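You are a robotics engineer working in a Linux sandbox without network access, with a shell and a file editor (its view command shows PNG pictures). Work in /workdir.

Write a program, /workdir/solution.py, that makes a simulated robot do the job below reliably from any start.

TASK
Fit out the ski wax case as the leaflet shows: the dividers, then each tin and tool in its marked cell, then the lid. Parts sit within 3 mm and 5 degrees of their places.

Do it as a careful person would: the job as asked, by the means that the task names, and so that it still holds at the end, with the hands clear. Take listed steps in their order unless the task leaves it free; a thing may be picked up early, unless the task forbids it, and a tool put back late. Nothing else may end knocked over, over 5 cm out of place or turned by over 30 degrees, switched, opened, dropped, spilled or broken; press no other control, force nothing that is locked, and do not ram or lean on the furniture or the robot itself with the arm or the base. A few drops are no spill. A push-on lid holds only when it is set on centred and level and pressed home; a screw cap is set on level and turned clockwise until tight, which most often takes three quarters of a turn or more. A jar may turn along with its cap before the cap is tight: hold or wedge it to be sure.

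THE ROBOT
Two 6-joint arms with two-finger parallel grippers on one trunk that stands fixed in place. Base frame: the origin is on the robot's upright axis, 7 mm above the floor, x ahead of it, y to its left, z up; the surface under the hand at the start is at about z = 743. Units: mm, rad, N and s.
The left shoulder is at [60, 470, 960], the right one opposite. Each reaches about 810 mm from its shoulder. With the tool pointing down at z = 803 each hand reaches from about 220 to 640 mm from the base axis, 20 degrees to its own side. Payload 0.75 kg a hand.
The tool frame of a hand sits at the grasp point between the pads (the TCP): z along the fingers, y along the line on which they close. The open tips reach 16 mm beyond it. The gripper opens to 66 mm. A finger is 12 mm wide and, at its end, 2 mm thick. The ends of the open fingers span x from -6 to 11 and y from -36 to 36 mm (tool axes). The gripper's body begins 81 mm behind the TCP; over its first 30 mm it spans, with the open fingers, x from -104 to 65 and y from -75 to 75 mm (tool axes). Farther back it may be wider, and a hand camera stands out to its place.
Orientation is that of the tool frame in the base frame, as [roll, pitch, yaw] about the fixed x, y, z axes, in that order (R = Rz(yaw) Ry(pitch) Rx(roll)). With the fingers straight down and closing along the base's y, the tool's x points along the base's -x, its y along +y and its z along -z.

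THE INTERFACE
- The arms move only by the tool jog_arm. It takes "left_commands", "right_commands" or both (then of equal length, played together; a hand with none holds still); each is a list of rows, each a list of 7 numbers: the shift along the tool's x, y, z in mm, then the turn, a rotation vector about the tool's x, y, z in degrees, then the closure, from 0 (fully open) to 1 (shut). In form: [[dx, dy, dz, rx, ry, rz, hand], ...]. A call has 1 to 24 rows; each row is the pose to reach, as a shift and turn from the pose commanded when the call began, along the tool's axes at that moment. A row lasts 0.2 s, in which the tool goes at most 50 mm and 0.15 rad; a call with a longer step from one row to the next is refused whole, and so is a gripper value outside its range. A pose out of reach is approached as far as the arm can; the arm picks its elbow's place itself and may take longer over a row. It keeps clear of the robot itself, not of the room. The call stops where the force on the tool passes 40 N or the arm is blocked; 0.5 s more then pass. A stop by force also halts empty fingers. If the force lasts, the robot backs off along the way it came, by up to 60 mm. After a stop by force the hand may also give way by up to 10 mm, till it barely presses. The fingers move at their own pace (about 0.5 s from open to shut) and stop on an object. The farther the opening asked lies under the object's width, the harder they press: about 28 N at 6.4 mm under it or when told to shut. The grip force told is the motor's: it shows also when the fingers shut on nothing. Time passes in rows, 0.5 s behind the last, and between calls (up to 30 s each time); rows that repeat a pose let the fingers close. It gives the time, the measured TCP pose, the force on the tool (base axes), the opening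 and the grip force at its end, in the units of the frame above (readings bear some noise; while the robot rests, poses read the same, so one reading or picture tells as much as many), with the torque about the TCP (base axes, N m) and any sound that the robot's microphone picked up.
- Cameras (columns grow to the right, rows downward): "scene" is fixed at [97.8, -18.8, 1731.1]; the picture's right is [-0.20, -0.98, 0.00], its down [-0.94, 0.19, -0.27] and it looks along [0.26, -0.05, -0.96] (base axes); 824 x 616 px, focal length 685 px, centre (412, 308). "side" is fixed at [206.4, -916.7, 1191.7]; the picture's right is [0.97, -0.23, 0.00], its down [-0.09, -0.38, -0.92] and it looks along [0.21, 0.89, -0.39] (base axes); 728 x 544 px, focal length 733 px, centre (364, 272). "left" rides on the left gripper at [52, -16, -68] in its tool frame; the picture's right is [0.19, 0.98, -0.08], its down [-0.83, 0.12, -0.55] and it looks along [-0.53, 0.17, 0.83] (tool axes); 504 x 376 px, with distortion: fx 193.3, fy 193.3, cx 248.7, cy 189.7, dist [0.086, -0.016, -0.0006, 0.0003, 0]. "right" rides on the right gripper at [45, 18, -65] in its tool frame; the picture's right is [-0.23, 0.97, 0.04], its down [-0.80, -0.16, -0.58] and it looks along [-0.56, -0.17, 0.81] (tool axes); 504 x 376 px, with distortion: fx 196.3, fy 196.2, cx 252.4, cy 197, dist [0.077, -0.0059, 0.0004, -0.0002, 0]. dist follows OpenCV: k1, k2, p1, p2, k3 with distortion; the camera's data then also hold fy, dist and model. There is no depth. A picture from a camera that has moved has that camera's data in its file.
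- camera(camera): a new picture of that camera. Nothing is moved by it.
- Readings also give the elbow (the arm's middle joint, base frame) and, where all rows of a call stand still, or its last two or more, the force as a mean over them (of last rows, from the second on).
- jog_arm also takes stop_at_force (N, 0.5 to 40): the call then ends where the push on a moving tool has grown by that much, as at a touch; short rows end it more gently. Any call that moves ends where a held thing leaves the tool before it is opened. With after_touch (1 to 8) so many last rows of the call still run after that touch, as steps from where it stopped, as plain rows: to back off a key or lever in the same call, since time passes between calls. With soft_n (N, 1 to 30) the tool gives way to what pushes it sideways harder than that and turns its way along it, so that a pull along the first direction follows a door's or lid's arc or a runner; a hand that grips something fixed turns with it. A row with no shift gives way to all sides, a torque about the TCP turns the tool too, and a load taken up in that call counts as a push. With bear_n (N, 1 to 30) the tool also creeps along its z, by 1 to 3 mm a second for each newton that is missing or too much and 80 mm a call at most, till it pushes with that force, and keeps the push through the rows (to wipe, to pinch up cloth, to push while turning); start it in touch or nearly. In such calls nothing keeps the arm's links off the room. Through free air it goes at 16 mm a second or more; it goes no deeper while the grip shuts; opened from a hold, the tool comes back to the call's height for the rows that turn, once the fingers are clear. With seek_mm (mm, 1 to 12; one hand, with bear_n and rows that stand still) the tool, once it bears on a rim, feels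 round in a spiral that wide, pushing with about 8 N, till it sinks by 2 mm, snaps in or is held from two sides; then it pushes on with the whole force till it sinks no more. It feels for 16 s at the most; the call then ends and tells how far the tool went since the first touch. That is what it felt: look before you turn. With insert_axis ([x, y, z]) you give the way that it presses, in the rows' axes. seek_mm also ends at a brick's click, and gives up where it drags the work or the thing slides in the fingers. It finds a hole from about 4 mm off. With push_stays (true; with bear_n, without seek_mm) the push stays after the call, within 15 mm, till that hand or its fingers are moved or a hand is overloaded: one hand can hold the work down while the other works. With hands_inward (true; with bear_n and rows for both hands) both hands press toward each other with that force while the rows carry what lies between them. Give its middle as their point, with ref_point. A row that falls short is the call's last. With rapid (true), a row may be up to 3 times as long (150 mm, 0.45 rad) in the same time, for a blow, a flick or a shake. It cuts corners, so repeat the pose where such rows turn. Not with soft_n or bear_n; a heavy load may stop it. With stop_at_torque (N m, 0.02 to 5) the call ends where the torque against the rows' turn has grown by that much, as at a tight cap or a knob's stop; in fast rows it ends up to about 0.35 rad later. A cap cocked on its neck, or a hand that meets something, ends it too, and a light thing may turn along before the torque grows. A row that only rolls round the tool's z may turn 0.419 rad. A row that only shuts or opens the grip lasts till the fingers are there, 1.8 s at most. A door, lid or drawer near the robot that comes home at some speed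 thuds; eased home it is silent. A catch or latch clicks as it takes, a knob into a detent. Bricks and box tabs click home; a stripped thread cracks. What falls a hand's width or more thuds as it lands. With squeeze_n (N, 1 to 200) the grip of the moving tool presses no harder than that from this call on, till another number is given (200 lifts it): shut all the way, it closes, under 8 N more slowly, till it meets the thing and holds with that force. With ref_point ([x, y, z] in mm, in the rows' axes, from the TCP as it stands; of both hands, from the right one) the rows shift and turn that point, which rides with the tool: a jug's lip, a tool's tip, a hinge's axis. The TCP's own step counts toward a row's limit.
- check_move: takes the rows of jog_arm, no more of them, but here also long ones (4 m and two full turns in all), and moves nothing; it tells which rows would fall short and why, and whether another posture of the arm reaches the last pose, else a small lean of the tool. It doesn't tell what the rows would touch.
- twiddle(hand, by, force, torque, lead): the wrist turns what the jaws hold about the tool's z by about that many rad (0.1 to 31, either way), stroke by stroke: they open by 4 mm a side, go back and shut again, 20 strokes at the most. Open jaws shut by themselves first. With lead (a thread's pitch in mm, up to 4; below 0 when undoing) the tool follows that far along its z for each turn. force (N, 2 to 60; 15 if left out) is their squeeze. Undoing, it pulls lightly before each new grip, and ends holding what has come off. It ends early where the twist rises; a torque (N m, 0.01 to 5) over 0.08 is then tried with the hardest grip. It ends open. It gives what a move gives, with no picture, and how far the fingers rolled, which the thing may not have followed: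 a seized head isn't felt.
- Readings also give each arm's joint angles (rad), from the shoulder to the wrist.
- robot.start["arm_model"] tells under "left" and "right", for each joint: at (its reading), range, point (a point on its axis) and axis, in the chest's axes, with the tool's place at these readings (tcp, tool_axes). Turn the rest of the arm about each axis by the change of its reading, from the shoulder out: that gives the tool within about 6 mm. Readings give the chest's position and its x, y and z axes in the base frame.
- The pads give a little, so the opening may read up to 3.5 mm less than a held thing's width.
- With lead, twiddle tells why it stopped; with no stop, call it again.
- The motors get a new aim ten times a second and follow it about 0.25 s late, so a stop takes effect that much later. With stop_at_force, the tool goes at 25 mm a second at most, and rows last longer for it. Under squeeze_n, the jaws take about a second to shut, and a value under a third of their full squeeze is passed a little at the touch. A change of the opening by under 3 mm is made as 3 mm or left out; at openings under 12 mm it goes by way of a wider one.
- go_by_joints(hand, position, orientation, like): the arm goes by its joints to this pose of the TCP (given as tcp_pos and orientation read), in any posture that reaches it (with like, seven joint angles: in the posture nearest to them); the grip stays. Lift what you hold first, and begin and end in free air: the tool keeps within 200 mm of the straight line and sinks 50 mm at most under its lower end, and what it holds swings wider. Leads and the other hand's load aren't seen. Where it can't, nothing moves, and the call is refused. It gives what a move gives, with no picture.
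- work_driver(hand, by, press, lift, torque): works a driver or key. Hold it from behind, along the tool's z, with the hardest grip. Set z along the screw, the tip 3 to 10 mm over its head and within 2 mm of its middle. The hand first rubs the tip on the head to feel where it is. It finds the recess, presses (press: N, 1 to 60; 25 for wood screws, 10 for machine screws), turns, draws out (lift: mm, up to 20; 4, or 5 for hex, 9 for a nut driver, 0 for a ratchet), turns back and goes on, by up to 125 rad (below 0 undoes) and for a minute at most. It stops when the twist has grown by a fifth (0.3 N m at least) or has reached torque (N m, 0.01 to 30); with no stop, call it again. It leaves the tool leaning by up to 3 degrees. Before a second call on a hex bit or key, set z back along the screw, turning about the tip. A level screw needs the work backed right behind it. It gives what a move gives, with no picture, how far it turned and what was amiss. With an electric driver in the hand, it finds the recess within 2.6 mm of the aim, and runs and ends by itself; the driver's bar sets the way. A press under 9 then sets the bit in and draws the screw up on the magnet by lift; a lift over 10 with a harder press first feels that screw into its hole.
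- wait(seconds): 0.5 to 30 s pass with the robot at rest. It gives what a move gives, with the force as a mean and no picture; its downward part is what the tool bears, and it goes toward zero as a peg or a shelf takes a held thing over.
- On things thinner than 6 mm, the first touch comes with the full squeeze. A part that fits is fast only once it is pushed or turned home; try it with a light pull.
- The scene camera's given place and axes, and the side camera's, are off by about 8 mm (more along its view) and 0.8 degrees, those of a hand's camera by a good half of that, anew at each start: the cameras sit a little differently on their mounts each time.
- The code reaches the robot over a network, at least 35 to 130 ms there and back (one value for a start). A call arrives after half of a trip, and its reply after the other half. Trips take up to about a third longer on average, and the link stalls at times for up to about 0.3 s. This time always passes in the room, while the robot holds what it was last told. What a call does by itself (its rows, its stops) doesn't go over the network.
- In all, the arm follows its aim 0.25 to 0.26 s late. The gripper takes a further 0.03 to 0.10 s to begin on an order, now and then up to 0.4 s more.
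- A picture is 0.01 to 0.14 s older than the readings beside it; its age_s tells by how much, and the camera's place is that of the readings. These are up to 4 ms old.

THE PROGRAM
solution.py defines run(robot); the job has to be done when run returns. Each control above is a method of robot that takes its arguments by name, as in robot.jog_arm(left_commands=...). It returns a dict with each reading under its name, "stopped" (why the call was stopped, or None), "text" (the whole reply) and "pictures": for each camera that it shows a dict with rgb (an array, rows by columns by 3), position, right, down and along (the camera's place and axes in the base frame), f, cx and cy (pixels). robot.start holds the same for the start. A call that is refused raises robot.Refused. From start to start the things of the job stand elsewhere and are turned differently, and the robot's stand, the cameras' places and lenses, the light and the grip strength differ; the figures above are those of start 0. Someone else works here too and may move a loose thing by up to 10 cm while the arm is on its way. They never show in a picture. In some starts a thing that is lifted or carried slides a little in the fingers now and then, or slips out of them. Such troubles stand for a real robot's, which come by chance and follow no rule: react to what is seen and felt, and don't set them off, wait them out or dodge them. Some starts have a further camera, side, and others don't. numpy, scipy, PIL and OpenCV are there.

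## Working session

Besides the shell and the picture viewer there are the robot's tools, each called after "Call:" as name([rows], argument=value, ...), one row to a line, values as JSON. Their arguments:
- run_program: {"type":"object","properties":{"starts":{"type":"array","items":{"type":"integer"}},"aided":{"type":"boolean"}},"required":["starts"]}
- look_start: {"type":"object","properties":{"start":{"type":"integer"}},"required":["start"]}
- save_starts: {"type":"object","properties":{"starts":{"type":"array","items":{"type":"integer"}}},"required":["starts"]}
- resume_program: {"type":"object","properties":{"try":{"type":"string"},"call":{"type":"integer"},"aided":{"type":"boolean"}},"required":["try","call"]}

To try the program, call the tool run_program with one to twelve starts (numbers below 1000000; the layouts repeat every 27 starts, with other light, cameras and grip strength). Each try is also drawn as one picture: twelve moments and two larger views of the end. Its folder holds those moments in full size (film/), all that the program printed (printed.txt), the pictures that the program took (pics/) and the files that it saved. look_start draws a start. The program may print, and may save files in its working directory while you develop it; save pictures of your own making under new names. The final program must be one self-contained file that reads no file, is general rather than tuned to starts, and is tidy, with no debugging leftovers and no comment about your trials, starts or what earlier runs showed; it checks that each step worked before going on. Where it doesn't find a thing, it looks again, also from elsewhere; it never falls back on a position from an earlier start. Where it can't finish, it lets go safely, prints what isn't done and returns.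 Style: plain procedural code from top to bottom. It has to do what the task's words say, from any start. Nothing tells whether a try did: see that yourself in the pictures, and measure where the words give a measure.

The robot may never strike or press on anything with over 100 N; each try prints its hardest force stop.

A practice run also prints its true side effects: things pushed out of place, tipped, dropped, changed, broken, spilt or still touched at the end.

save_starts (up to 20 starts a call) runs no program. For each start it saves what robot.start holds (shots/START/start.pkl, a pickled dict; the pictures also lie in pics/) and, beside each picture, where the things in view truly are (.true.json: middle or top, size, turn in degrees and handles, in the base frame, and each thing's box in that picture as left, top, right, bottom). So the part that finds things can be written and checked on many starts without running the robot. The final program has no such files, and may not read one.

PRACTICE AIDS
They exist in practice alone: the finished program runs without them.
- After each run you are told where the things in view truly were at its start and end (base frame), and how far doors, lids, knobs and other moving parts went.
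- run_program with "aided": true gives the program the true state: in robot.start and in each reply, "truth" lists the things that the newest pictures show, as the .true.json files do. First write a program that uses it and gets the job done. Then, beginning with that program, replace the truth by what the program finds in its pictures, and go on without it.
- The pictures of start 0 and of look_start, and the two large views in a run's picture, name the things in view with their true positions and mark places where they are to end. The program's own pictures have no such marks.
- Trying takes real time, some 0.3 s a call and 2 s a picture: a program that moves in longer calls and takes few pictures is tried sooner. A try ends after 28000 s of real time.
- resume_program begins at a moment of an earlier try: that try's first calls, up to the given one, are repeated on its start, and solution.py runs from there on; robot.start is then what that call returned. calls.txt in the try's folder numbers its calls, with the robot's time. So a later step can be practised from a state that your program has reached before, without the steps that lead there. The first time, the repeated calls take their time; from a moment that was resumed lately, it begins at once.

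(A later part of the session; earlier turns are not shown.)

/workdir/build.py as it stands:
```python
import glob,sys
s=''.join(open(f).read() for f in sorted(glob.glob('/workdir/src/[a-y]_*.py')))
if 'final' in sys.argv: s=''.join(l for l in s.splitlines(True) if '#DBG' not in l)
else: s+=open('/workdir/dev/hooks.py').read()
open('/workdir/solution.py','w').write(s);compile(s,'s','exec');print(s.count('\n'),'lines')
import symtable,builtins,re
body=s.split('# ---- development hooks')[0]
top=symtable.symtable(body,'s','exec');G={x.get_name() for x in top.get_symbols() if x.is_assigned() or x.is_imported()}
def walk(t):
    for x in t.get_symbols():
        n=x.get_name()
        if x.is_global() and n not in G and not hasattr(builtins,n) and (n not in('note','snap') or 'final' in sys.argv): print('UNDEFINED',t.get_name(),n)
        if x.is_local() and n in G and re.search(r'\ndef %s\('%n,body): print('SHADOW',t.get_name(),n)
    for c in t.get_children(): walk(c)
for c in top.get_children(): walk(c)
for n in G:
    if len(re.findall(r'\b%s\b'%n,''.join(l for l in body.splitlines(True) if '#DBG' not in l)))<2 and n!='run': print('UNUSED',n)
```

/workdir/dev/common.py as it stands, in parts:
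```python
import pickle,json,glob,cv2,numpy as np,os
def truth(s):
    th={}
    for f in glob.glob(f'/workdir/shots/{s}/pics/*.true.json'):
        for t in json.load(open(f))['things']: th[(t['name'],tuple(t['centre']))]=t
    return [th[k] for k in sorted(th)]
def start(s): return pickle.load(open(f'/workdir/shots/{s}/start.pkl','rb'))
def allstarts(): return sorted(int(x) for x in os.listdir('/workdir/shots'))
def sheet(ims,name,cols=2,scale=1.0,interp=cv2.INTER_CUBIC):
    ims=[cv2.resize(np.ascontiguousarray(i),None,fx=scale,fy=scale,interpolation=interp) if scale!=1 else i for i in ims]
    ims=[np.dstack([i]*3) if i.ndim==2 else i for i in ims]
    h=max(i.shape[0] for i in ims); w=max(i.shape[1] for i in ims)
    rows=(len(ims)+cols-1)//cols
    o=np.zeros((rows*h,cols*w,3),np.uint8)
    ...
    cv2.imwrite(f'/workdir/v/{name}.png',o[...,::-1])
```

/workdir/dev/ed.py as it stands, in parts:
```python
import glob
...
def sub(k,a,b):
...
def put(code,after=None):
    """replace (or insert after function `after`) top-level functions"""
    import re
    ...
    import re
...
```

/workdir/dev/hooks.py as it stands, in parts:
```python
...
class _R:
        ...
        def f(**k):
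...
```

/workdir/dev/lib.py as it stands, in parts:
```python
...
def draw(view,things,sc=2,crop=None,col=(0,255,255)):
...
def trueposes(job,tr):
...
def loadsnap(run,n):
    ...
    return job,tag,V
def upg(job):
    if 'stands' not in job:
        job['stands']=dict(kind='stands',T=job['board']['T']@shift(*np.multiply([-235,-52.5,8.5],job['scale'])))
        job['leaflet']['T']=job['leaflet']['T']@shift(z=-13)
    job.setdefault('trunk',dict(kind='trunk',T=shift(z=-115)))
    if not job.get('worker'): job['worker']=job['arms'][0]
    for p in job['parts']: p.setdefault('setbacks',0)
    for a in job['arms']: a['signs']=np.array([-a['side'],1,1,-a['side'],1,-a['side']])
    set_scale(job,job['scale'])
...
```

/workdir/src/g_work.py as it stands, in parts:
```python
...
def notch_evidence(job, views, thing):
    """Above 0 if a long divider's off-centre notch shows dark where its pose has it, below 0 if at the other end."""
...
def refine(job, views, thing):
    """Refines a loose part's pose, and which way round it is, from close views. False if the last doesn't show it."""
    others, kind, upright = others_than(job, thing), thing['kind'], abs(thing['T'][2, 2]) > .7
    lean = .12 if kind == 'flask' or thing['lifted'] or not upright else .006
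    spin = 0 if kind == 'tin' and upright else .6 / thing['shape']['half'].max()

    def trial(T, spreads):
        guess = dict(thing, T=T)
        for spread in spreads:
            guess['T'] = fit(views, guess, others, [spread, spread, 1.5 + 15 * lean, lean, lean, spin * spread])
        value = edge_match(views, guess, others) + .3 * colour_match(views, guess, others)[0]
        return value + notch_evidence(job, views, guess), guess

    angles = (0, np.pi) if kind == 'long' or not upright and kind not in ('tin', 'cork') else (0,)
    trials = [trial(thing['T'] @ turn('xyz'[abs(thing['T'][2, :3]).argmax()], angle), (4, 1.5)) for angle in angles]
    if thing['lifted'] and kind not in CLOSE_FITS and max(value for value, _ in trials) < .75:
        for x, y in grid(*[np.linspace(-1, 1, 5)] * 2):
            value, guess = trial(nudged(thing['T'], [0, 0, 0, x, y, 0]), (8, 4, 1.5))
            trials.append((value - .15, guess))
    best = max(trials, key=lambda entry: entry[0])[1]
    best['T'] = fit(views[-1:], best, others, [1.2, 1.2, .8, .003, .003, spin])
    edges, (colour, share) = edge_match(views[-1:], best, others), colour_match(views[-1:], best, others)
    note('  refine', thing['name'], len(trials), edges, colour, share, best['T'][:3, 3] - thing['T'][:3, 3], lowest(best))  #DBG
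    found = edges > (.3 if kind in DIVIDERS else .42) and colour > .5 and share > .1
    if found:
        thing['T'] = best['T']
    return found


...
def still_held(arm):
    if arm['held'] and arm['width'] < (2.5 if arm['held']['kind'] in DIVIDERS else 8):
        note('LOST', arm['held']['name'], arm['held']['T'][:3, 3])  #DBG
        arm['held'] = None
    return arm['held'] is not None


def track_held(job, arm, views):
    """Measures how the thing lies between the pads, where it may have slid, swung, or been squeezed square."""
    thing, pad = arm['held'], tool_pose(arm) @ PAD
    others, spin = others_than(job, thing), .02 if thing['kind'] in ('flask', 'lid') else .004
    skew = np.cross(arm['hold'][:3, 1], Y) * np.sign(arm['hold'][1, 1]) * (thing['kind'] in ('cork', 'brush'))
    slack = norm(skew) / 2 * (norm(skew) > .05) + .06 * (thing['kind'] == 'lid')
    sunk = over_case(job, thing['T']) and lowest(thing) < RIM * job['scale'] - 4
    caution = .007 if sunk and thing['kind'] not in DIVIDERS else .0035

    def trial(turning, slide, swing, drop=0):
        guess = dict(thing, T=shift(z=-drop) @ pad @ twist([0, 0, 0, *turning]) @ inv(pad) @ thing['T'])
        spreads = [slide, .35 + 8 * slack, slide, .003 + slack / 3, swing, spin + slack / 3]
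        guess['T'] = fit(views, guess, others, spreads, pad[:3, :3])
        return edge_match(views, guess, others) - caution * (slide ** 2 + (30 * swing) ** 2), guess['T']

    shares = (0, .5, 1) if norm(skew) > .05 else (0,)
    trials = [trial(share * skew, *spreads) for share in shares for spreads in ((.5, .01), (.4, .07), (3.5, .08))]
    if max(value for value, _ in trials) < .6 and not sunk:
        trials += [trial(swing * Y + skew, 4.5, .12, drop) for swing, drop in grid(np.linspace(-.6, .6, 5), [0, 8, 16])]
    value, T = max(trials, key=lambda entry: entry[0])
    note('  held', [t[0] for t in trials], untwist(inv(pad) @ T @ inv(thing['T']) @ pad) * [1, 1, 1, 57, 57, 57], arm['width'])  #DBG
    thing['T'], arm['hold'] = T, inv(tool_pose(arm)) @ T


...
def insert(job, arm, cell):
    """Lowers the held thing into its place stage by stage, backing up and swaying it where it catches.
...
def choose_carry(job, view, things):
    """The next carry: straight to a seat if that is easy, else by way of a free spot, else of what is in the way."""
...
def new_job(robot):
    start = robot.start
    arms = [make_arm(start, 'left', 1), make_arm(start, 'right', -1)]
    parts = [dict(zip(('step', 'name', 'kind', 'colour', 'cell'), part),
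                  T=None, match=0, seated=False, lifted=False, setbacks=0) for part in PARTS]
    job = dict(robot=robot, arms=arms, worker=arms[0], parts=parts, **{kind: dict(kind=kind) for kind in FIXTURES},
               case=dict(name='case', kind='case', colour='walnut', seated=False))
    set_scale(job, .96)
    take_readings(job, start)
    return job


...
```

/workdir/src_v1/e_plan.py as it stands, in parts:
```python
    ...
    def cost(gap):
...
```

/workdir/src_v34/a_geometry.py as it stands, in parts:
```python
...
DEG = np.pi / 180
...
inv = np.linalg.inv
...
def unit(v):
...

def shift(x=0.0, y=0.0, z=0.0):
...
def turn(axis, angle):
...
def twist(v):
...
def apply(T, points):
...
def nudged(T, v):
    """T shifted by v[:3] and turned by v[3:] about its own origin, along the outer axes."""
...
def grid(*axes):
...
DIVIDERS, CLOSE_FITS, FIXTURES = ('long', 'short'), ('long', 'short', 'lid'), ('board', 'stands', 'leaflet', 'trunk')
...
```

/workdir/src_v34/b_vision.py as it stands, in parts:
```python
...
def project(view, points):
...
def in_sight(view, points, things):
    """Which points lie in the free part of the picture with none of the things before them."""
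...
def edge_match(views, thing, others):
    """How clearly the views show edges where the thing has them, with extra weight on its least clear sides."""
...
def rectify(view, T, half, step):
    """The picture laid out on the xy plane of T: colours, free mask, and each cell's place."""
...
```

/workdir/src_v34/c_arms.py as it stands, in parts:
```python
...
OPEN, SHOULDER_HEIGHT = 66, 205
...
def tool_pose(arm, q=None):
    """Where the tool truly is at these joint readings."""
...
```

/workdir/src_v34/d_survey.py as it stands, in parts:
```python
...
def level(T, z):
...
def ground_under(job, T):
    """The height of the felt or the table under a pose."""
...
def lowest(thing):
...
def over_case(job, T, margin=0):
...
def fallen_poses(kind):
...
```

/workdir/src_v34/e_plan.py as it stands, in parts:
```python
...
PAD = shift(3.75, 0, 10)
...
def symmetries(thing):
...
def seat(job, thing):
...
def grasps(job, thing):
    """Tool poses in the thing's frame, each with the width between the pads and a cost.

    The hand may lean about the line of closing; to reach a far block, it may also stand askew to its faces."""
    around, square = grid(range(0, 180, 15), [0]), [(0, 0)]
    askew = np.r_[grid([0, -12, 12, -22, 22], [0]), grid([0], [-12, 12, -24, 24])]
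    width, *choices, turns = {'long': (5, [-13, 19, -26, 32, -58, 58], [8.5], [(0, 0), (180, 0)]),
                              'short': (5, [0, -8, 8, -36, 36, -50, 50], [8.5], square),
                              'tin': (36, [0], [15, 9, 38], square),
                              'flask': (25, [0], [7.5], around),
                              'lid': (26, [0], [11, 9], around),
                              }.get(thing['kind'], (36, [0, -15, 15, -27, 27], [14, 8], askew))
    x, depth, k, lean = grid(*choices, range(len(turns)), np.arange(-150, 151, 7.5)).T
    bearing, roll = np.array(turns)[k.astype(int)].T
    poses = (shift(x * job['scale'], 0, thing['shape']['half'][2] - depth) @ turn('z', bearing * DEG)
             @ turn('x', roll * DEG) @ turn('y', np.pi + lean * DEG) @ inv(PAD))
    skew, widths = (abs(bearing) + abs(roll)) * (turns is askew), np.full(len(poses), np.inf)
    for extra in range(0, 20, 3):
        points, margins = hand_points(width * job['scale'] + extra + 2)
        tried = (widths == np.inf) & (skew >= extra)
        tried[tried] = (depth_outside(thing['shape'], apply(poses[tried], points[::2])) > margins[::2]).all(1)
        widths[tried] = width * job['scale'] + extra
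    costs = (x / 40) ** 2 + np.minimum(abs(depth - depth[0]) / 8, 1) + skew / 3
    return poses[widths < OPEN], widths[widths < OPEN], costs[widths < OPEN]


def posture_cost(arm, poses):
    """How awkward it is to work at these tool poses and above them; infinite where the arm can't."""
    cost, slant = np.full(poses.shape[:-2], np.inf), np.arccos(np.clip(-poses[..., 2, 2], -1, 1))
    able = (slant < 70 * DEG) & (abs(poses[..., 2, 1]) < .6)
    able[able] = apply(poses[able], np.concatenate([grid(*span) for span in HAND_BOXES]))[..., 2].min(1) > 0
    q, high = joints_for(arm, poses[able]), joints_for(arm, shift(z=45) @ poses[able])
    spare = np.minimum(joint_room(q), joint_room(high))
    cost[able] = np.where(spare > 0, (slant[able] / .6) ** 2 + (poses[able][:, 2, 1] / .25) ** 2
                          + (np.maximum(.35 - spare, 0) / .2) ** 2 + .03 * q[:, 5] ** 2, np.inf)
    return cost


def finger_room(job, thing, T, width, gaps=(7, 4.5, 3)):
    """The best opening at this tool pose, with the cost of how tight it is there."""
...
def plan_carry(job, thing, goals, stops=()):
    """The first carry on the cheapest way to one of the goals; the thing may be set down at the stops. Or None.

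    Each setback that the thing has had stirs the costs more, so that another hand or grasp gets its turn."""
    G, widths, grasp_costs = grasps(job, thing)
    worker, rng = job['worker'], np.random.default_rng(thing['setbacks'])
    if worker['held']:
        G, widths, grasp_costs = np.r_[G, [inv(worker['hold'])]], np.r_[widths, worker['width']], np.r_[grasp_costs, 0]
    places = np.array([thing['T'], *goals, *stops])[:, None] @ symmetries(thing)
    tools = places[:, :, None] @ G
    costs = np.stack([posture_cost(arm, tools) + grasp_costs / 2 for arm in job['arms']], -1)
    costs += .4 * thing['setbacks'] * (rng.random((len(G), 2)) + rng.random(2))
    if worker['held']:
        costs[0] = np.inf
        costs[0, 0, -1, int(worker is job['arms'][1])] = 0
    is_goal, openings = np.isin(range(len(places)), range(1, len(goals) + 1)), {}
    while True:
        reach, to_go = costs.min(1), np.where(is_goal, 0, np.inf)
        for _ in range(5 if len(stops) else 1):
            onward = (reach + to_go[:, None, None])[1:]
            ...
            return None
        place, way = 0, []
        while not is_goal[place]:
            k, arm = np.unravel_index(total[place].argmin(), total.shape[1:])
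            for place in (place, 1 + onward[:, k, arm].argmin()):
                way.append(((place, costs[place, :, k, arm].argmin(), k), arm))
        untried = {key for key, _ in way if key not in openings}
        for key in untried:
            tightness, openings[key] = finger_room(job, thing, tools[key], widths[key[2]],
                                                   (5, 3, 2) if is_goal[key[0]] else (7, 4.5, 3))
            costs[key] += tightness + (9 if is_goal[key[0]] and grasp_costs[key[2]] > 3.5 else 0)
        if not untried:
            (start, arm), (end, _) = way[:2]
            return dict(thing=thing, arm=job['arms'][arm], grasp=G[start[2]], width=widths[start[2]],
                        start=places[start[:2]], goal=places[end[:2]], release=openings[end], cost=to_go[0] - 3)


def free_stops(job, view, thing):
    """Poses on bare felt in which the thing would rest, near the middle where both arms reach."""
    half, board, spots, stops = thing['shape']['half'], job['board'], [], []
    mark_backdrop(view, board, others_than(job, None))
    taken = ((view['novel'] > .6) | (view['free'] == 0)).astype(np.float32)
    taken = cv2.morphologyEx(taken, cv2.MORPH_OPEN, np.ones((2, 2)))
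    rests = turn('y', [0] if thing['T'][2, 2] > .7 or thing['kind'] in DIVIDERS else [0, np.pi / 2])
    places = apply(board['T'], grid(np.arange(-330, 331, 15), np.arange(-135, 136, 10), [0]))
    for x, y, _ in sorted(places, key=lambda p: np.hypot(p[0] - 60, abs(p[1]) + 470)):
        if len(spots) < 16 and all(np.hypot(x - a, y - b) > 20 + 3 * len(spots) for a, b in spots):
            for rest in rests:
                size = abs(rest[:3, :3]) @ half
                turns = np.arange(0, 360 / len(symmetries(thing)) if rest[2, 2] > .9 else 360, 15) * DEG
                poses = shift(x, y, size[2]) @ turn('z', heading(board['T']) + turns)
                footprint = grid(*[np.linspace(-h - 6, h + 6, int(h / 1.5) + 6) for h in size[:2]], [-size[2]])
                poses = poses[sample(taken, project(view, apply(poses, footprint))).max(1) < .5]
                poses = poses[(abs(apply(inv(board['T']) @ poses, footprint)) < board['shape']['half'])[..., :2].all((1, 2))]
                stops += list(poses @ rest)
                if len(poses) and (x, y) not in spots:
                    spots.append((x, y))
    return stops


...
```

```bash
cd /workdir/dev; cat > off1.py <<'E'
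import lib;lib.note=lambda *a:None
from lib import *
import re
R=[]
for d in sorted(glob.glob('/workdir/runs/%s_start*'%sys.argv[1])):
    for l in open(d+'/log.txt'):
        m=l.startswith('#') and re.search('placed (.* tin|cork|brush|flask) True',l)
        if not m: continue
        n=int(l.split()[0][1:]);job,tag,V,tr=pickle.load(open(d+'/snap%03d.pkl'%n,'rb'))
        th=[t for t in job['parts'] if t['name']==m[1]][0];S=seat(job,th)
        try: T=trueposes(job,tr)[m[1]][0][0]
        except Exception: continue
        tool=inv(S)@tool_pose(job['worker'])
        R.append((m[1][:3],*(inv(S)@th['T'])[:2,3],*(inv(S)@T)[:2,3],*unit(tool[:2,1]),job['worker']['side']))
A=np.array([r[1:] for r in R]);N=np.array([r[0] for r in R]);print(len(A))
for k in dict.fromkeys(N):
    a=A[N==k];print(k,'own',a[:,:2].mean(0).round(2),a[:,:2].std(0).round(2),'true',a[:,2:4].mean(0).round(2),a[:,2:4].std(0).round(2),'diff sd',(a[:,2:4]-a[:,:2]).std(0).round(2))
for i in(0,1): print('slope',np.polyfit(A[:,i],A[:,2+i],1))
for s in(1,-1):
  a=A[A[:,6]==s];y=a[:,4:6];x=y[:,::-1]*[-1,1]
  print(s,len(a),'tool x,y own',[(f(( a[:,:2]*u).sum(1))).round(2) for u in(x,y) for f in(np.mean,np.std)],'true',[(f(( a[:,2:4]*u).sum(1))).round(2) for u in(x,y) for f in(np.mean,np.std)])
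E
python off1.py '02[23]' | sed 's/np.float64//g' | tail -15
```

```text
203
whi own [-0.38 -0.39] [0.48 0.58] true [-0.36 -0.64] [0.77 0.7 ] diff sd [0.72 0.48]
gre own [-0.41 -0.37] [0.69 0.77] true [-0.34 -0.6 ] [0.89 0.96] diff sd [0.58 0.52]
blu own [-0.35 -0.5 ] [0.5  0.51] true [-0.33 -0.66] [1.01 0.84] diff sd [0.77 0.71]
pur own [-0.29 -0.42] [0.85 0.62] true [-0.12 -0.45] [0.99 0.83] diff sd [0.57 0.43]
red own [-0.   -0.23] [0.78 0.53] true [ 0.29 -0.41] [1.1 0.7] diff sd [0.54 0.47]
yel own [-0.3  -0.31] [0.6  0.46] true [-0.16 -0.45] [0.81 0.79] diff sd [0.42 0.61]
cor own [-0.18 -0.19] [0.81 0.47] true [-0.01 -0.16] [1.17 0.78] diff sd [0.68 0.58]
bru own [0.24 0.13] [0.48 0.7 ] true [ 0.34 -0.13] [0.83 0.82] diff sd [0.7  0.72]
fla own [ 0.23 -0.07] [0.53 0.74] true [ 0.35 -0.55] [0.69 0.93] diff sd [0.52 0.52]
slope [1.078 0.135]
slope [ 0.951 -0.204]
1 113 tool x,y own [(0.59), (0.66), (-0.05), (0.53)] true [(0.6), (0.98), (-0.14), (0.77)]
-1 90 tool x,y own [(0.36), (0.67), (-0.05), (0.52)] true [(0.6), (0.92), (-0.06), (0.74)]
```

```bash
cd /workdir; python - <<'E'
import json,glob
f=sorted(glob.glob('shots/0/pics/*scene*.true.json'))[0];t=json.load(open(f))
t=t if isinstance(t,list) else t.get('things',t)
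print([x['name'] for x in t])
for x in t:
    if 'white' in x['name'] or 'case' in x['name'] or 'flask' in x['name']: print(x)
E
ls start0 start0/pics; ls *.md dev/*.md 2>/dev/null
```

```text
['long divider', 'short divider', 'long divider', 'short divider', 'white wax tin', 'green wax tin', 'blue wax tin', 'purple wax tin', 'red wax tin', 'yellow wax tin', 'waxing cork', 'black ski brush', 'orange cleaner flask', 'wax case lid', 'ski wax case', 'green project board']
{'name': 'white wax tin', 'centre': [497.0, 18.0, 778.0], 'size': [36.0, 36.0, 53.0], 'yaw': 168.0, 'tilt': 0, 'foot_top_z': [751.0, 805.0], 'box': [313, 210, 341, 246]}
{'name': 'orange cleaner flask', 'centre': [312.0, -429.0, 778.0], 'size': [74.0, 36.0, 54.0], 'yaw': 101.0, 'tilt': 0, 'foot_top_z': [751.0, 805.0], 'box': [622, 266, 683, 310]}
{'name': 'wax case lid', 'centre': [454.0, -386.0, 795.0], 'size': [197.0, 159.0, 87.0], 'yaw': 0.0, 'tilt': 0, 'foot_top_z': [751.0, 838.0], 'box': [541, 124, 678, 280]}
{'name': 'ski wax case', 'centre': [399.0, -116.0, 767.0], 'size': [201.0, 162.0, 32.0], 'yaw': -90.0, 'tilt': 0, 'foot_top_z': [751.0, 783.0], 'box': [353, 218, 509, 343]}
start0:
pics

start0/pics:
000_left.json
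000_left.png
000_right.json
000_right.png
000_scene.json
000_scene.png
000_side.json
000_side.png
```

View /workdir/start0/pics/000_scene.png

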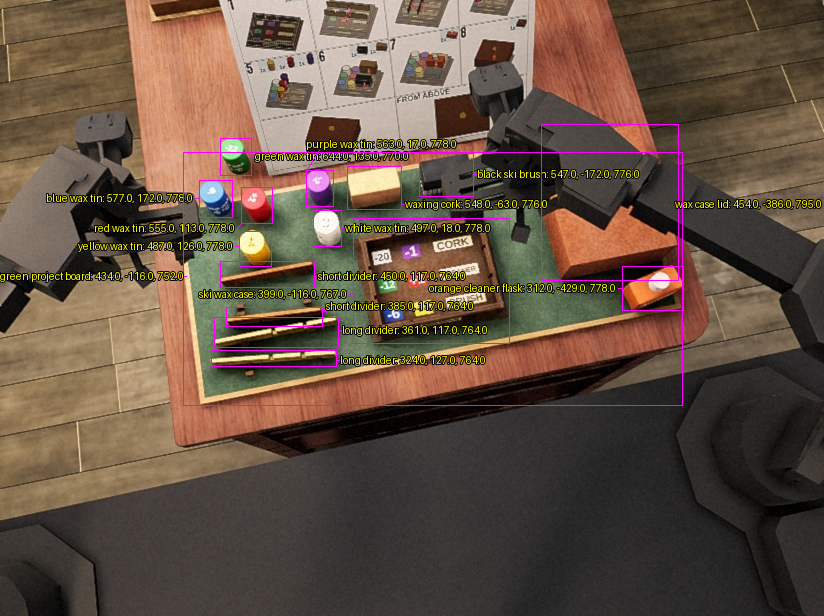

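```bash
cd /workdir; cd dev; cat > leaf2.py <<'E'
import lib;lib.note=lambda *a:None
from lib import *
best=(0,)
for d in sorted(glob.glob('/workdir/runs/023_start*'))[:8]:
    for l in open(d+'/log.txt'):
        if l.startswith('#') and (' pick cork' in l or 'pick brush' in l or 'placed' in l and 'tin' in l):
            job,tag,V=loadsnap(d.split('/')[-1],int(l.split()[0][1:]));L=job['leaflet']
            P=apply(L['T'],grid(np.linspace(-.9,.4,8),np.linspace(-.3,.2,4),[1])*L['shape']['half'])
            for v in V:
                s=in_sight(v,P,[]).mean()**4*cv2.contourArea(cv2.convexHull(project(v,P).astype('f')))
                if s>best[0]: best=(s,v,L)
s,v,L=best;rgb,_,_=rectify(v,L['T']@shift(z=L['shape']['half'][2]),(205,170),.5)
cv2.imwrite('/workdir/v/a.png',np.rot90(rgb)[...,::-1].astype('u1'))
E
python leaf2.py | tail -3
```

```text
(no output)
```

View /workdir/v/a.png

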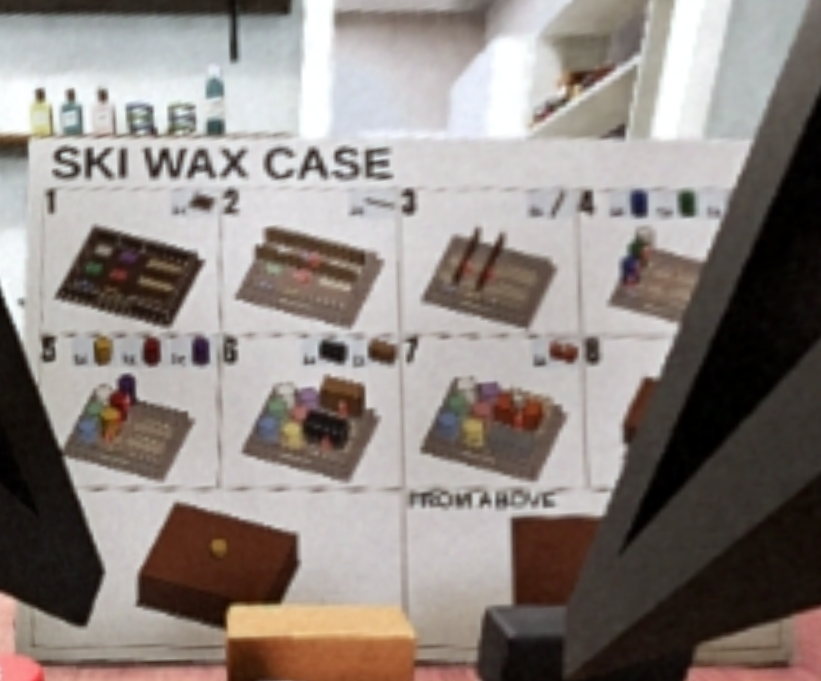

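```bash
cd /workdir && python - <<'E'
import sys;sys.path.insert(0,'dev')
from ed import *
sub('e',"np.arange(-150, 151, 7.5)","range(-152, 153, 8)")
sub('e',"""    cost[able] = np.where(spare > 0, (slant[able] / .6) ** 2 + (poses[able][:, 2, 1] / .25) ** 2
                          + (np.maximum(.35 - spare, 0) / .2) ** 2 + .03 * q[:, 5] ** 2, np.inf)
""","""    strain = (np.maximum(.35 - spare, 0) / .2) ** 2 + np.interp(spare, (-.03, 0), (9, 0), left=np.inf)
    cost[able] = strain + (slant[able] / .6) ** 2 + (poses[able][:, 2, 1] / .25) ** 2 + .03 * q[:, 5] ** 2
""")
sub('e',"""    return poses[widths < OPEN], widths[widths < OPEN], costs[widths < OPEN]
""","""    if turns is askew and thing['T'][2, 2] < .7:
        bearing, roll = grid(range(0, 360, 10), [-90, 90]).T * DEG
        poses = np.r_[poses, turn('z', bearing) @ turn('x', roll) @ inv(PAD)]
        widths, costs = np.r_[widths, np.full(len(roll), 2 * thing['shape']['half'][2])], np.r_[costs, 0 * roll]
    return poses[widths < OPEN], widths[widths < OPEN], costs[widths < OPEN]
""")
sub('e','''it may also stand askew to its faces."""''','''it may also stand askew to its faces.
    A fallen block may also be taken by its top and bottom."""''')
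sub('e',"""    tools = places[:, :, None] @ G
    costs = np.stack([posture_cost(arm, tools) + grasp_costs / 2 for arm in job['arms']], -1)
    costs += .4""","""    costs = np.stack([[posture_cost(arm, place[:, None] @ G) for place in places] for arm in job['arms']], -1)
    costs += grasp_costs[:, None] / 2 + .4""")
sub('e',"finger_room(job, thing, tools[key], widths","finger_room(job, thing, places[key[:2]] @ G[key[2]], widths")
sub('g',"""    skew = np.cross(arm['hold'][:3, 1], Y) * np.sign(arm['hold'][1, 1]) * (thing['kind'] in ('cork', 'brush'))
""","""    across = arm['hold'][:3, abs(arm['hold'][1, :3]).argmax()]
    skew = np.cross(across, Y) * np.sign(across[1]) * (thing['kind'] in ('cork', 'brush'))
""")
E
python build.py; cat dev/resume.py; cd dev; cat > t59.py <<'E'
import lib;lib.note=lambda *a:None
from lib import *
def show(p): print(p and [p['arm']['name'],round(p['cost'],1),round(p['width']),p['goal'][2,:3].round(1),p['goal'][:3,3].round()],round(time.time()-t0,1))
job,tag,V=loadsnap('023_start59',98);th=[t for t in job['parts'] if t['name']=='purple tin'][0]
t0=time.time();show(choose_carry(job,V[0],[th]))
for name in('cork','brush','flask'):
    th=[t for t in job['parts'] if t['name']==name][0];T0=th['T'];th['T']=level(th['T'],th['shape']['half'][1])@turn('x',np.pi/2)
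    for k in range(5):
        t0=time.time();p=choose_carry(job,V[0],[th]);show(p)
        if not p or over_case(job,p['goal']): break
        th['T']=p['goal']
    th['T']=T0
for run in('022_start44','022_start52'):
    n=[int(l.split()[0][1:]) for l in open(f'/workdir/runs/{run}/log.txt') if 'survey' in l and l.count(' ')==7][0]
    job,tag,V=loadsnap(run,n)
    for th in job['parts'][10:12]: t0=time.time();show(choose_carry(job,V[0],[th]))
E
python t59.py | sed 's/np.float64//g;s/array//g' | tail -20
```

```text
1746 lines
# resume.py 019_22 100 [python code run on job] : builds a solution that goes on from that snap; prints the call number
import sys,os,pickle,base64,zlib,glob
r=sys.argv[1].replace('_','_start');n=int(sys.argv[2]);d=f'/workdir/runs/{r}'
job=pickle.load(open(d+'/snap%03d.pkl'%n,'rb'))[0];job.pop('close look',None)
for t in job['parts']+[job[k] for k in('case','board','stands','leaflet','trunk')]: t.pop('shape')
os.system('cd /workdir; python build.py')
open('/workdir/solution.py','a').write('''
def _run(robot):
    import base64,zlib
    job=_pk.loads(zlib.decompress(base64.b64decode(%r)));job['robot']=robot;set_scale(job,job['scale'])
    for a in job['arms']: a['signs']=np.array([-a['side'],1,1,-a['side'],1,-a['side']])
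    %s
    fit_out(job);finish(job);print([t['name'] for t in job['parts'] if not t['seated']])
'''%(base64.b64encode(zlib.compress(pickle.dumps(job))),(sys.argv[3] if len(sys.argv)>3 else 'pass').replace('\n','\n    ')))
print([l for l in open(d+'/log.txt') if l.startswith('#%d '%n)][0][:40])
['left', (14.7), 35, ([0., 0., 1.]), ([284.,  27.,  26.])] 0.9
['right', (0.2), 35, ([0., 0., 1.]), ([303.,  24.,  24.])] 4.2
['right', (0.9), 35, ([0., 0., 1.]), ([ 386., -170.,   30.])] 0.4
['right', (0.6), 35, ([0., 0., 1.]), ([333.,  18.,  24.])] 5.1
['right', (1.0), 35, ([0., 0., 1.]), ([ 301., -155.,   30.])] 0.8
None 3.5
['left', (20.5), 46, ([0., 0., 1.]), ([397., 224.,  24.])] 2.4
['left', (25.5), 37, ([0., 0., 1.]), ([517., 163.,  24.])] 2.6
['right', (18.9), 39, ([0., 0., 1.]), ([ 437., -220.,   23.])] 2.9
['right', (12.8), 36, ([0., 0., 1.]), ([ 437., -220.,   23.])] 6.0
```

```bash
cd /workdir/dev; cat > t60.py <<'E'
import lib;lib.note=lambda *a:None
from lib import *
job,tag,V=loadsnap('023_start59',98)
for name in('cork','flask'):
    th=[t for t in job['parts'] if t['name']==name][0];th['T']=level(th['T'],th['shape']['half'][1])@turn('x',np.pi/2)
    G,w,gc=grasps(job,th);S=np.array(free_stops(job,V[0],th));print(len(G),len(S),(S[:,2,2]<.5).sum())
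    arm=job['arms'][1];tools=(th['T']@symmetries(th))[:,None]@G;c=posture_cost(arm,tools);ok=np.argwhere(c<np.inf)
    print(len(ok),sorted([(round(c[i,j],1),round(finger_room(job,th,tools[i,j],w[j])[0],1)) for i,j in ok])[::3][:12])
    p=plan_carry(job,th,S[S[:,2,2]<.5]);print(p and p['cost'])
    th['T']=S[S[:,2,2]<.5][0];p=plan_carry(job,th,S[S[:,2,2]>.5]);print(p and p['cost'])
E
python t60.py | sed 's/np.float64//g;s/array//g' | tail -20
```

```text
2789 159 124
22 [((0.5), (0.0)), ((0.5), (0.2)), ((0.7), 0.0), ((0.8), inf), ((1.4), inf), ((1.4), inf), ((2.2), inf), ((6.3), 0.0)]
None
6.2495151354129455
259 150 112
9 [((3.1), 0.0), ((5.8), inf), ((7.1), inf)]
None
8.26490324424682
```

```bash
cd /workdir && python - <<'E'
import sys;sys.path.insert(0,'dev')
from ed import *
sub('e',"""    rests = turn('y', [0] if thing['T'][2, 2] > .7 or thing['kind'] in DIVIDERS else [0, np.pi / 2])
""","""    rests = [np.eye(4)] + ([] if thing['T'][2, 2] > .7 or thing['kind'] in DIVIDERS else fallen_poses(thing['kind']))
""")
E
python build.py; cd dev; sed -i "s/print(p and \[p\['arm'\]/print(p and [p['thing']['name'],p['arm']/; /^for run in/,\$d" t59.py; python t59.py | sed 's/np.float64//g;s/array//g' | tail -20; grep -E "survey|PLAN" ../runs/023_start56/log.txt | tail -9 | cut -c1-70
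```

```text
1746 lines
['purple tin', 'left', (14.7), 35, ([0., 0., 1.]), ([284.,  27.,  26.])] 0.7
['cork', 'right', (18.7), 48, ([ 0., -1.,  0.]), ([313.,  22.,  17.])] 5.9
['cork', 'left', (14.2), 48, ([1., 0., 0.]), ([384., 192.,  36.])] 5.1
['cork', 'right', (6.4), 35, ([0., 0., 1.]), ([ 386., -170.,   30.])] 3.8
['brush', 'right', (18.1), 48, ([0., 1., 0.]), ([313.,  22.,  17.])] 7.7
['brush', 'left', (14.0), 48, ([-1.,  0.,  0.]), ([384., 192.,  36.])] 6.0
['brush', 'right', (6.2), 35, ([0., 0., 1.]), ([ 301., -155.,   30.])] 4.8
['flask', 'right', (14.4), 24, ([ 0., -1.,  0.]), ([313.,  22.,  17.])] 1.4
['flask', 'left', (6.8), 24, ([0., 0., 1.]), ([313.,  22.,  26.])] 1.1
['flask', 'right', (0.1), 24, ([0., 0., 1.]), ([ 344., -163.,   32.])] 0.1
PLAN (yellow tin left 2.60 1 44.58 15.00 0.00 [0.0 0.0 10.9])
#89 c486 t728 survey (0.72 0.69 0.73 0.71)
PLAN (cork left 4.30 1 44.58 30.00 0.00 [14.4 0.0 16.0])
#97 c522 t782 survey (0.71 0.73 0.71)
PLAN (brush right 2.80 1 44.58 22.50 0.00 [14.4 0.0 16.0])
#105 c557 t836 survey (0.73 0.71)
PLAN (flask right 0.06 1 34.01 0.00 0.00 [0.0 0.0 18.9])
#113 c595 t890 survey (0.70)
PLAN (lid right 0.02 1 34.97 0.00 0.00 [0.0 0.0 31.3])
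```

```bash
cd /workdir && python dev/resume.py 023_56 97 "th=job['parts'][11]
for k in range(7):
    view=look_over(job)
    if abs(th['T'][2,1])>.7 and not job['worker']['held']: break
    T=th['T'];th['T']=T@turn('x',np.pi) if T[2,2]>.7 else T;S=np.array(free_stops(job,view,th));th['T']=T
    want=abs(S[:,2,0 if T[2,2]>.7 else 1])>.7
    plan=plan_carry(job,th,S[want],S[~want]);note('SETUP',plan and (plan['cost'],plan['goal'][2,:3]))
    if job['worker']['held'] or pick(job,plan): put_down(job,plan)
th['T']=None;note('SETUPDONE')"
```

```text
1746 lines
#97 c522 t782 survey (0.71 0.73 0.71)
```

Call:
resume_program(try="023_start56", call=522, aided=true)

```text
start 56: the program ran to its end; ended at 1623 s after 314 calls; force stops 0; side effects: none; picture: runs/024_start56/film.png
truly, at the start (base frame, mm): long divider middle [308.0, 192.0, 772.0], turned 92.0 degrees; short divider middle [395.0, 195.0, 772.0], turned 92.0 degrees; long divider middle [339.0, 201.0, 772.0], turned 91.0 degrees; short divider middle [438.0, 197.0, 772.0], turned 92.0 degrees; white wax tin middle [485.0, 175.0, 786.0], turned -48.0 degrees; green wax tin middle [526.0, 125.0, 786.0], turned -162.0 degrees; blue wax tin middle [555.0, 259.0, 786.0], turned -87.0 degrees; purple wax tin middle [542.0, 195.0, 786.0], turned -72.0 degrees; red wax tin middle [467.0, 258.0, 786.0], turned -45.0 degrees; yellow wax tin middle [644.0, 277.0, 778.0], turned 14.0 degrees; waxing cork middle [541.0, 28.0, 784.0], turned -88.0 degrees; black ski brush middle [545.0, -78.0, 784.0], turned -88.0 degrees; orange cleaner flask middle [287.0, -83.0, 786.0], turned -101.0 degrees; wax case lid middle [467.0, -255.0, 802.0], turned 85.0 degrees; ski wax case middle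 [399.0, -31.0, 775.0], turned -88.0 degrees; green project board middle [433.0, -29.0, 760.0], turned -88.0 degrees
truly, at the end (base frame, mm): long divider middle [420.0, -30.0, 778.0], turned -88.0 degrees; short divider middle [397.0, 10.0, 778.0], turned -178.0 degrees; long divider middle [377.0, -32.0, 778.0], turned -88.0 degrees; short divider middle [399.0, -34.0, 778.0], turned -178.0 degrees; white wax tin middle [439.0, 33.0, 791.0], turned -62.0 degrees; green wax tin middle [396.0, 30.0, 791.0], turned -162.0 degrees; blue wax tin middle [353.0, 29.0, 791.0], turned -58.0 degrees; purple wax tin middle [440.0, -10.0, 791.0], turned -123.0 degrees; red wax tin middle [398.0, -12.0, 791.0], turned -59.0 degrees; yellow wax tin middle [354.0, -15.0, 791.0], turned 76.0 degrees; waxing cork middle [444.0, -73.0, 790.0], turned -88.0 degrees; black ski brush middle [534.0, 128.0, 777.0], turned 77.0 degrees; orange cleaner flask middle [287.0, -83.0, 786.0], turned -101.0 degrees; wax case lid middle [467.0, -256.0, 802.0], turned 85.0 degrees
['brush', 'flask', 'lid']
```

```bash
cd /workdir && grep -E "SETUP|PLAN|LOST|STOP|refine brush|gripped|survey|Trace" runs/024_start56/log.txt | sed 's/ c[0-9]* t[0-9]*//; s/refine brush/rf/; s/ 0\./ ./g' | cut -c1-90 | head -50
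```

```text
#1 survey (0.71 .72 .71)
SETUP (6.09 [1.0 .0 .0])
  rf 1 .84 1.00 1.00 [0.0 -0.5 -3.6] -3.81
  rf 1 .81 1.00 1.00 [0.0 .2 .3] -3.55
  gripped 33.60 34.58 [0.7 .0 -1.1 -0.0 .0 -0.0]
  rf 2 .70 1.00 .06 [2.1 .4 1.7] -1.60
#6 survey (0.60 .73 .71)
SETUP (8.48 [-1.0 .0 .0])
  rf 2 .68 1.00 1.00 [-0.3 1.0 -1.0] -1.42
  rf 2 .70 1.00 1.00 [-0.0 -0.3 .3] -1.27
  gripped 34.20 34.58 [0.2 -1.0 -0.7 .0 -0.0 .0]
  rf 2 .80 1.00 1.00 [-2.2 -3.6 -2.5] -3.32
#11 survey (0.55 .79 .71)
SETUP (3.97 [0.0 1.0 .0])
  rf 2 .68 1.00 .75 [1.9 -0.5 4.2] .27
  rf 2 .61 1.00 .82 [-0.7 -0.1 -0.1] .17
  gripped 47.40 48.03 [-1.2 -0.7 -0.5 .0 -0.0 .0]
  rf 2 .75 1.00 1.00 [-3.3 -2.1 5.8] 1.13
#16 survey (0.63 .72 .71)
SETUPDONE
#17 survey (0.51 .73 .71)
PLAN (brush left 1.67 1 44.58 16.00 .00 [-14.4 .0 16.0])
  rf 26 .68 1.00 1.00 [5.7 -0.2 -14.8] -16.22
  rf 1 .56 1.00 1.00 [0.2 .5 .5] -16.04
#20 survey (0.57 .72 .70)
PLAN (brush left 2.11 1 44.58 16.00 .00 [-14.4 .0 16.0])
  rf 1 .48 1.00 1.00 [0.2 3.1 -9.8] -12.75
  rf 1 .55 1.00 1.00 [2.4 -1.1 -2.8] -14.32
#23 survey (0.70 .73 .70)
PLAN (brush left 3.33 1 44.58 16.00 .00 [0.0 .0 16.0])
  rf 1 .66 1.00 1.00 [-0.9 2.9 -9.0] -22.73
  rf 1 .71 1.00 1.00 [-0.4 .8 1.0] -21.90
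#26 survey (0.72 .73 .71)
PLAN (brush left 4.87 1 44.58 24.00 .00 [0.0 .0 16.0])
  rf 1 .78 1.00 1.00 [-4.1 4.1 -2.7] -26.44
  rf 1 .66 1.00 1.00 [0.3 -0.1 1.9] -24.32
#29 survey (0.62 .73 .71)
PLAN (brush left 2.99 1 44.58 24.00 .00 [0.0 .0 16.0])
  rf 1 .80 1.00 .97 [5.6 -1.1 -14.7] -16.31
  rf 1 .68 1.00 1.00 [0.2 -0.1 .3] -15.73
#32 survey (0.56 .73 .71)
PLAN (brush left 4.20 1 44.58 16.00 .00 [0.0 .0 16.0])
  rf 1 .76 1.00 1.00 [-0.1 .0 -0.9] -16.43
  rf 1 .70 1.00 1.00 [-0.1 -0.0 .8] -15.70
#42 survey (0.63 .73 .71)
PLAN (brush left 4.07 1 44.58 24.00 .00 [0.0 .0 16.0])
  rf 26 .53 1.00 .77 [5.0 10.6 1.9] 5.42
#51 survey (0.65 .73 .71)
PLAN (brush left 3.41 1 44.58 16.00 .00 [14.4 .0 16.0])
  rf 1 .55 1.00 1.00 [5.1 2.6 -1.3] -1.98
```

```bash
cd /workdir && python - <<'E'
import sys;sys.path.insert(0,'dev')
from ed import *
sub('g',"""        return value + notch_evidence(job, views, guess), guess
""","""        buried = np.interp(ground_under(job, guess['T']) - lowest(guess), (7, 14), (0, .4))
        return value + notch_evidence(job, views, guess) - buried, guess
""")
sub('g',"""    if thing['lifted'] and kind not in CLOSE_FITS and max(value for value, _ in trials) < .75:
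""","""    if thing['slipped'] and kind not in CLOSE_FITS and not over_case(job, thing['T']):
        for turning in Rotation.create_group('O').as_rotvec():
            T = thing['T'] @ twist([0, 0, 0, *turning])
            trials.append(trial(shift(z=ground_under(job, T) - lowest(dict(thing, T=T))) @ T, (8, 4, 1.5)))
    if thing['lifted'] and kind not in CLOSE_FITS and max(value for value, _ in trials) < .75:
""")
sub('g',"thing['slipped'] and kind not in CLOSE_FITS and","thing['slipped'] and kind in ('cork', 'brush', 'flask') and")
sub('g',"        arm['held'] = None\n    return arm","        arm['held']['slipped'], arm['held'] = True, None\n    return arm")
sub('g',"lifted=False, setbacks","lifted=False, slipped=False, setbacks")
E
python build.py; cd dev; sed -i "s/^def upg(job):/def upg(job):\n    for p in job['parts']: p.setdefault('slipped',False)/" lib.py; sed -i "s/^os.system/for t in job['parts']: t.setdefault('slipped',False)\nos.system/" resume.py; cat > t61.py <<'E'
import lib;lib.note=lambda *a:None
from lib import *
ims=[]
for n in(2,7,12,18,21,24,27,30,33,43,52):
    job,tag,V=loadsnap('024_start56',n);th=job['parts'][11];th['T']=loadsnap('024_start56',n-1)[0]['parts'][11]['T'];th['slipped']=True
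    T0=th['T'];t0=time.time();ok=refine(job,V,th);t=[t for t in job['truth'] if 'brush' in t['name']][0]
    try: P=trueposes(job,job['truth'])['brush'][0][0]
    except: P=th['T']*np.nan
    print(n,tag,ok,T0[:3,2].round(1),th['T'][:3,2].round(1),(th['T']-P)[:3,3].round(),t['tilt'],t['yaw'],round(edge_match(V,th,[]),2),round(time.time()-t0,1))
    if n in(7,12,18,30): ims.append(draw(V[-1],[th],2,(th['T'][:3,3],380,330)))
sheet(ims,'a',4)
print(loadsnap('024_start56',16)[0]['parts'][11]['T'][:3,2])
E
python t61.py | tail -14
```

```text
1751 lines
2 pick brush True [0. 0. 1.] [ 0. -0.  1.] [nan nan nan] 0 -88.0 0.84 1.7
7 pick brush True [-0.1  1.   0. ] [-0.  1. -0.] [-1. -2. -2.] 90 -164.0 0.61 1.8
12 pick brush True [ 0.4 -0.9  0.1] [ 0.4 -0.9  0. ] [-1.  1. -1.] 90 -171.0 0.66 1.9
18 pick brush True [ 0. -0.  1.] [-1.   0.1  0. ] [1. 2. 3.] 90 78.0 0.6 2.1
21 pick brush True [ 0. -0.  1.] [-1.   0.2  0. ] [1. 2. 2.] 90 76.0 0.63 2.2
24 pick brush True [ 0. -0.  1.] [-1.   0.2  0.2] [-1. -2.  4.] 90 76.0 0.69 2.0
27 pick brush True [ 0.1 -0.   1. ] [-0.9  0.2  0.3] [-1. -2.  2.] 90 76.0 0.55 2.0
30 pick brush False [ 0. -0.  1.] [ 0. -0.  1.] [-12.   2.   7.] 90 76.0 0.17 2.1
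33 closer True [-0.1 -0.   1. ] [-1.   0.2  0.1] [-1. -1.  5.] 90 76.0 0.71 1.0
43 closer True [ 0. -0.  1.] [-1.   0.2  0.1] [nan nan nan] 90 77.0 0.75 1.0
52 pick brush True [ 0. -0.  1.] [-1.   0.2  0.2] [-1. -3.  4.] 90 77.0 0.71 1.9
[-0.943  0.166  0.289]
```

View /workdir/v/a.png

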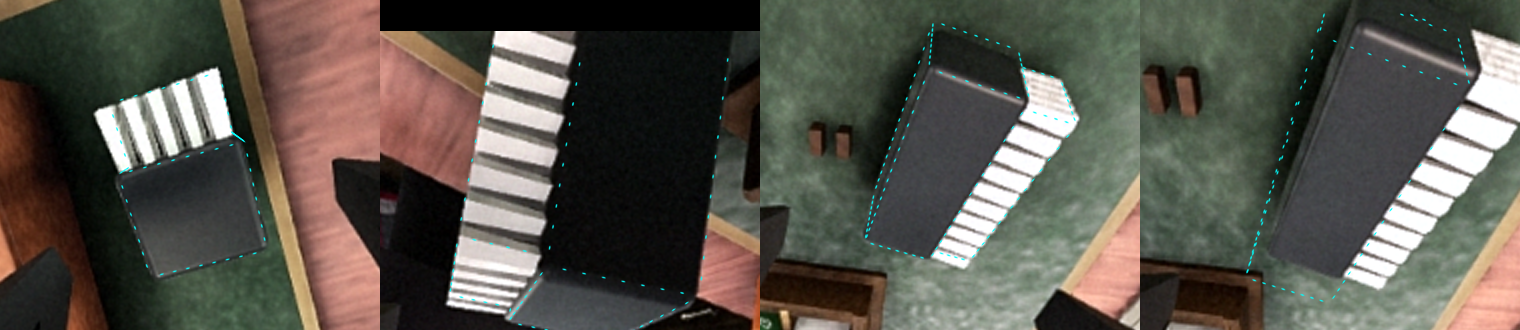

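```bash
cd /workdir && python - <<'E'
import sys;sys.path.insert(0,'dev')
from ed import *
sub('g',"    def trial(T, spreads):\n        guess = dict(thing, T=T)\n","    def trial(T, spreads, lean, bonus):\n        guess = dict(thing, T=T)\n")
sub('g',"- buried, guess","- buried + bonus, guess")
sub('g',"""    trials = [trial(thing['T'] @ turn('xyz'[abs(thing['T'][2, :3]).argmax()], angle), (4, 1.5)) for angle in angles]
""","""    up = 'xyz'[abs(thing['T'][2, :3]).argmax()]
    trials = [trial(thing['T'] @ turn(up, angle), (4, 1.5), lean, 0) for angle in angles]
""")
sub('g',"""        for turning in Rotation.create_group('O').as_rotvec():
            T = thing['T'] @ twist([0, 0, 0, *turning])
            trials.append(trial(shift(z=ground_under(job, T) - lowest(dict(thing, T=T))) @ T, (8, 4, 1.5)))
""","""        trials += [trial(T, (8, 4, 1.5), .01, .08) for T in resting_poses(job, thing)]
""")
sub('g',"""        for x, y in grid(*[np.linspace(-1, 1, 5)] * 2):
            value, guess = trial(nudged(thing['T'], [0, 0, 0, x, y, 0]), (8, 4, 1.5))
            trials.append((value - .15, guess))
""","""        trials += [trial(nudged(thing['T'], [0, 0, 0, x, y, 0]), (8, 4, 1.5), lean, -.15)
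                   for x, y in grid(*[np.linspace(-1, 1, 5)] * 2)]
""")
put('''def resting_poses(job, thing):
    """All poses in which a block may lie flat on the ground where it is, with its edges running as they do now."""
    edge, poses = thing['T'][:2, abs(thing['T'][2, :3]).argmin()], []
    for turning in Rotation.create_group('O').as_rotvec():
        T = turn('z', np.arctan2(edge[1], edge[0])) @ twist([0, 0, 0, *turning])
        height = ground_under(job, thing['T']) + abs(T[2, :3]) @ thing['shape']['half']
        poses.append(shift(*thing['T'][:2, 3], height) @ T)
    return poses''','notch_evidence')
E
python build.py; cd dev; python t61.py | tail -12 | head -11; cd ..; python dev/resume.py 024_56 16 "th=job['parts'][11];th['T']=None;th['slipped']=True"
```

```text
1759 lines
2 pick brush True [0. 0. 1.] [-0. -0.  1.] [nan nan nan] 0 -88.0 0.85 1.8
7 pick brush True [-0.1  1.   0. ] [-0.  1. -0.] [-1. -1. -2.] 90 -164.0 0.6 1.8
12 pick brush True [ 0.4 -0.9  0.1] [ 0.4 -0.9 -0. ] [1. 2. 0.] 90 -171.0 0.72 2.0
18 pick brush True [ 0. -0.  1.] [-1.   0.1  0. ] [1. 2. 3.] 90 78.0 0.64 2.1
21 pick brush True [ 0. -0.  1.] [-1.   0.2  0. ] [1. 2. 2.] 90 76.0 0.63 2.1
24 pick brush True [ 0. -0.  1.] [-1.   0.2  0. ] [ 1. -2.  1.] 90 76.0 0.54 1.9
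27 pick brush True [ 0.1 -0.   1. ] [-1.   0.2  0. ] [ 2. -1. -3.] 90 76.0 0.68 1.8
30 pick brush True [ 0. -0.  1.] [-1.   0.2  0. ] [1. 2. 3.] 90 76.0 0.54 2.0
33 closer True [-0.1 -0.   1. ] [-1.   0.2  0. ] [ 1. -1.  4.] 90 76.0 0.7 0.8
43 closer True [ 0. -0.  1.] [-1.   0.2  0. ] [nan nan nan] 90 77.0 0.71 0.9
52 pick brush True [ 0. -0.  1.] [-1.   0.2  0. ] [ 1. -2.  0.] 90 77.0 0.68 1.9
1759 lines
#16 c88 t923 survey (0.63 0.72 0.71)
```

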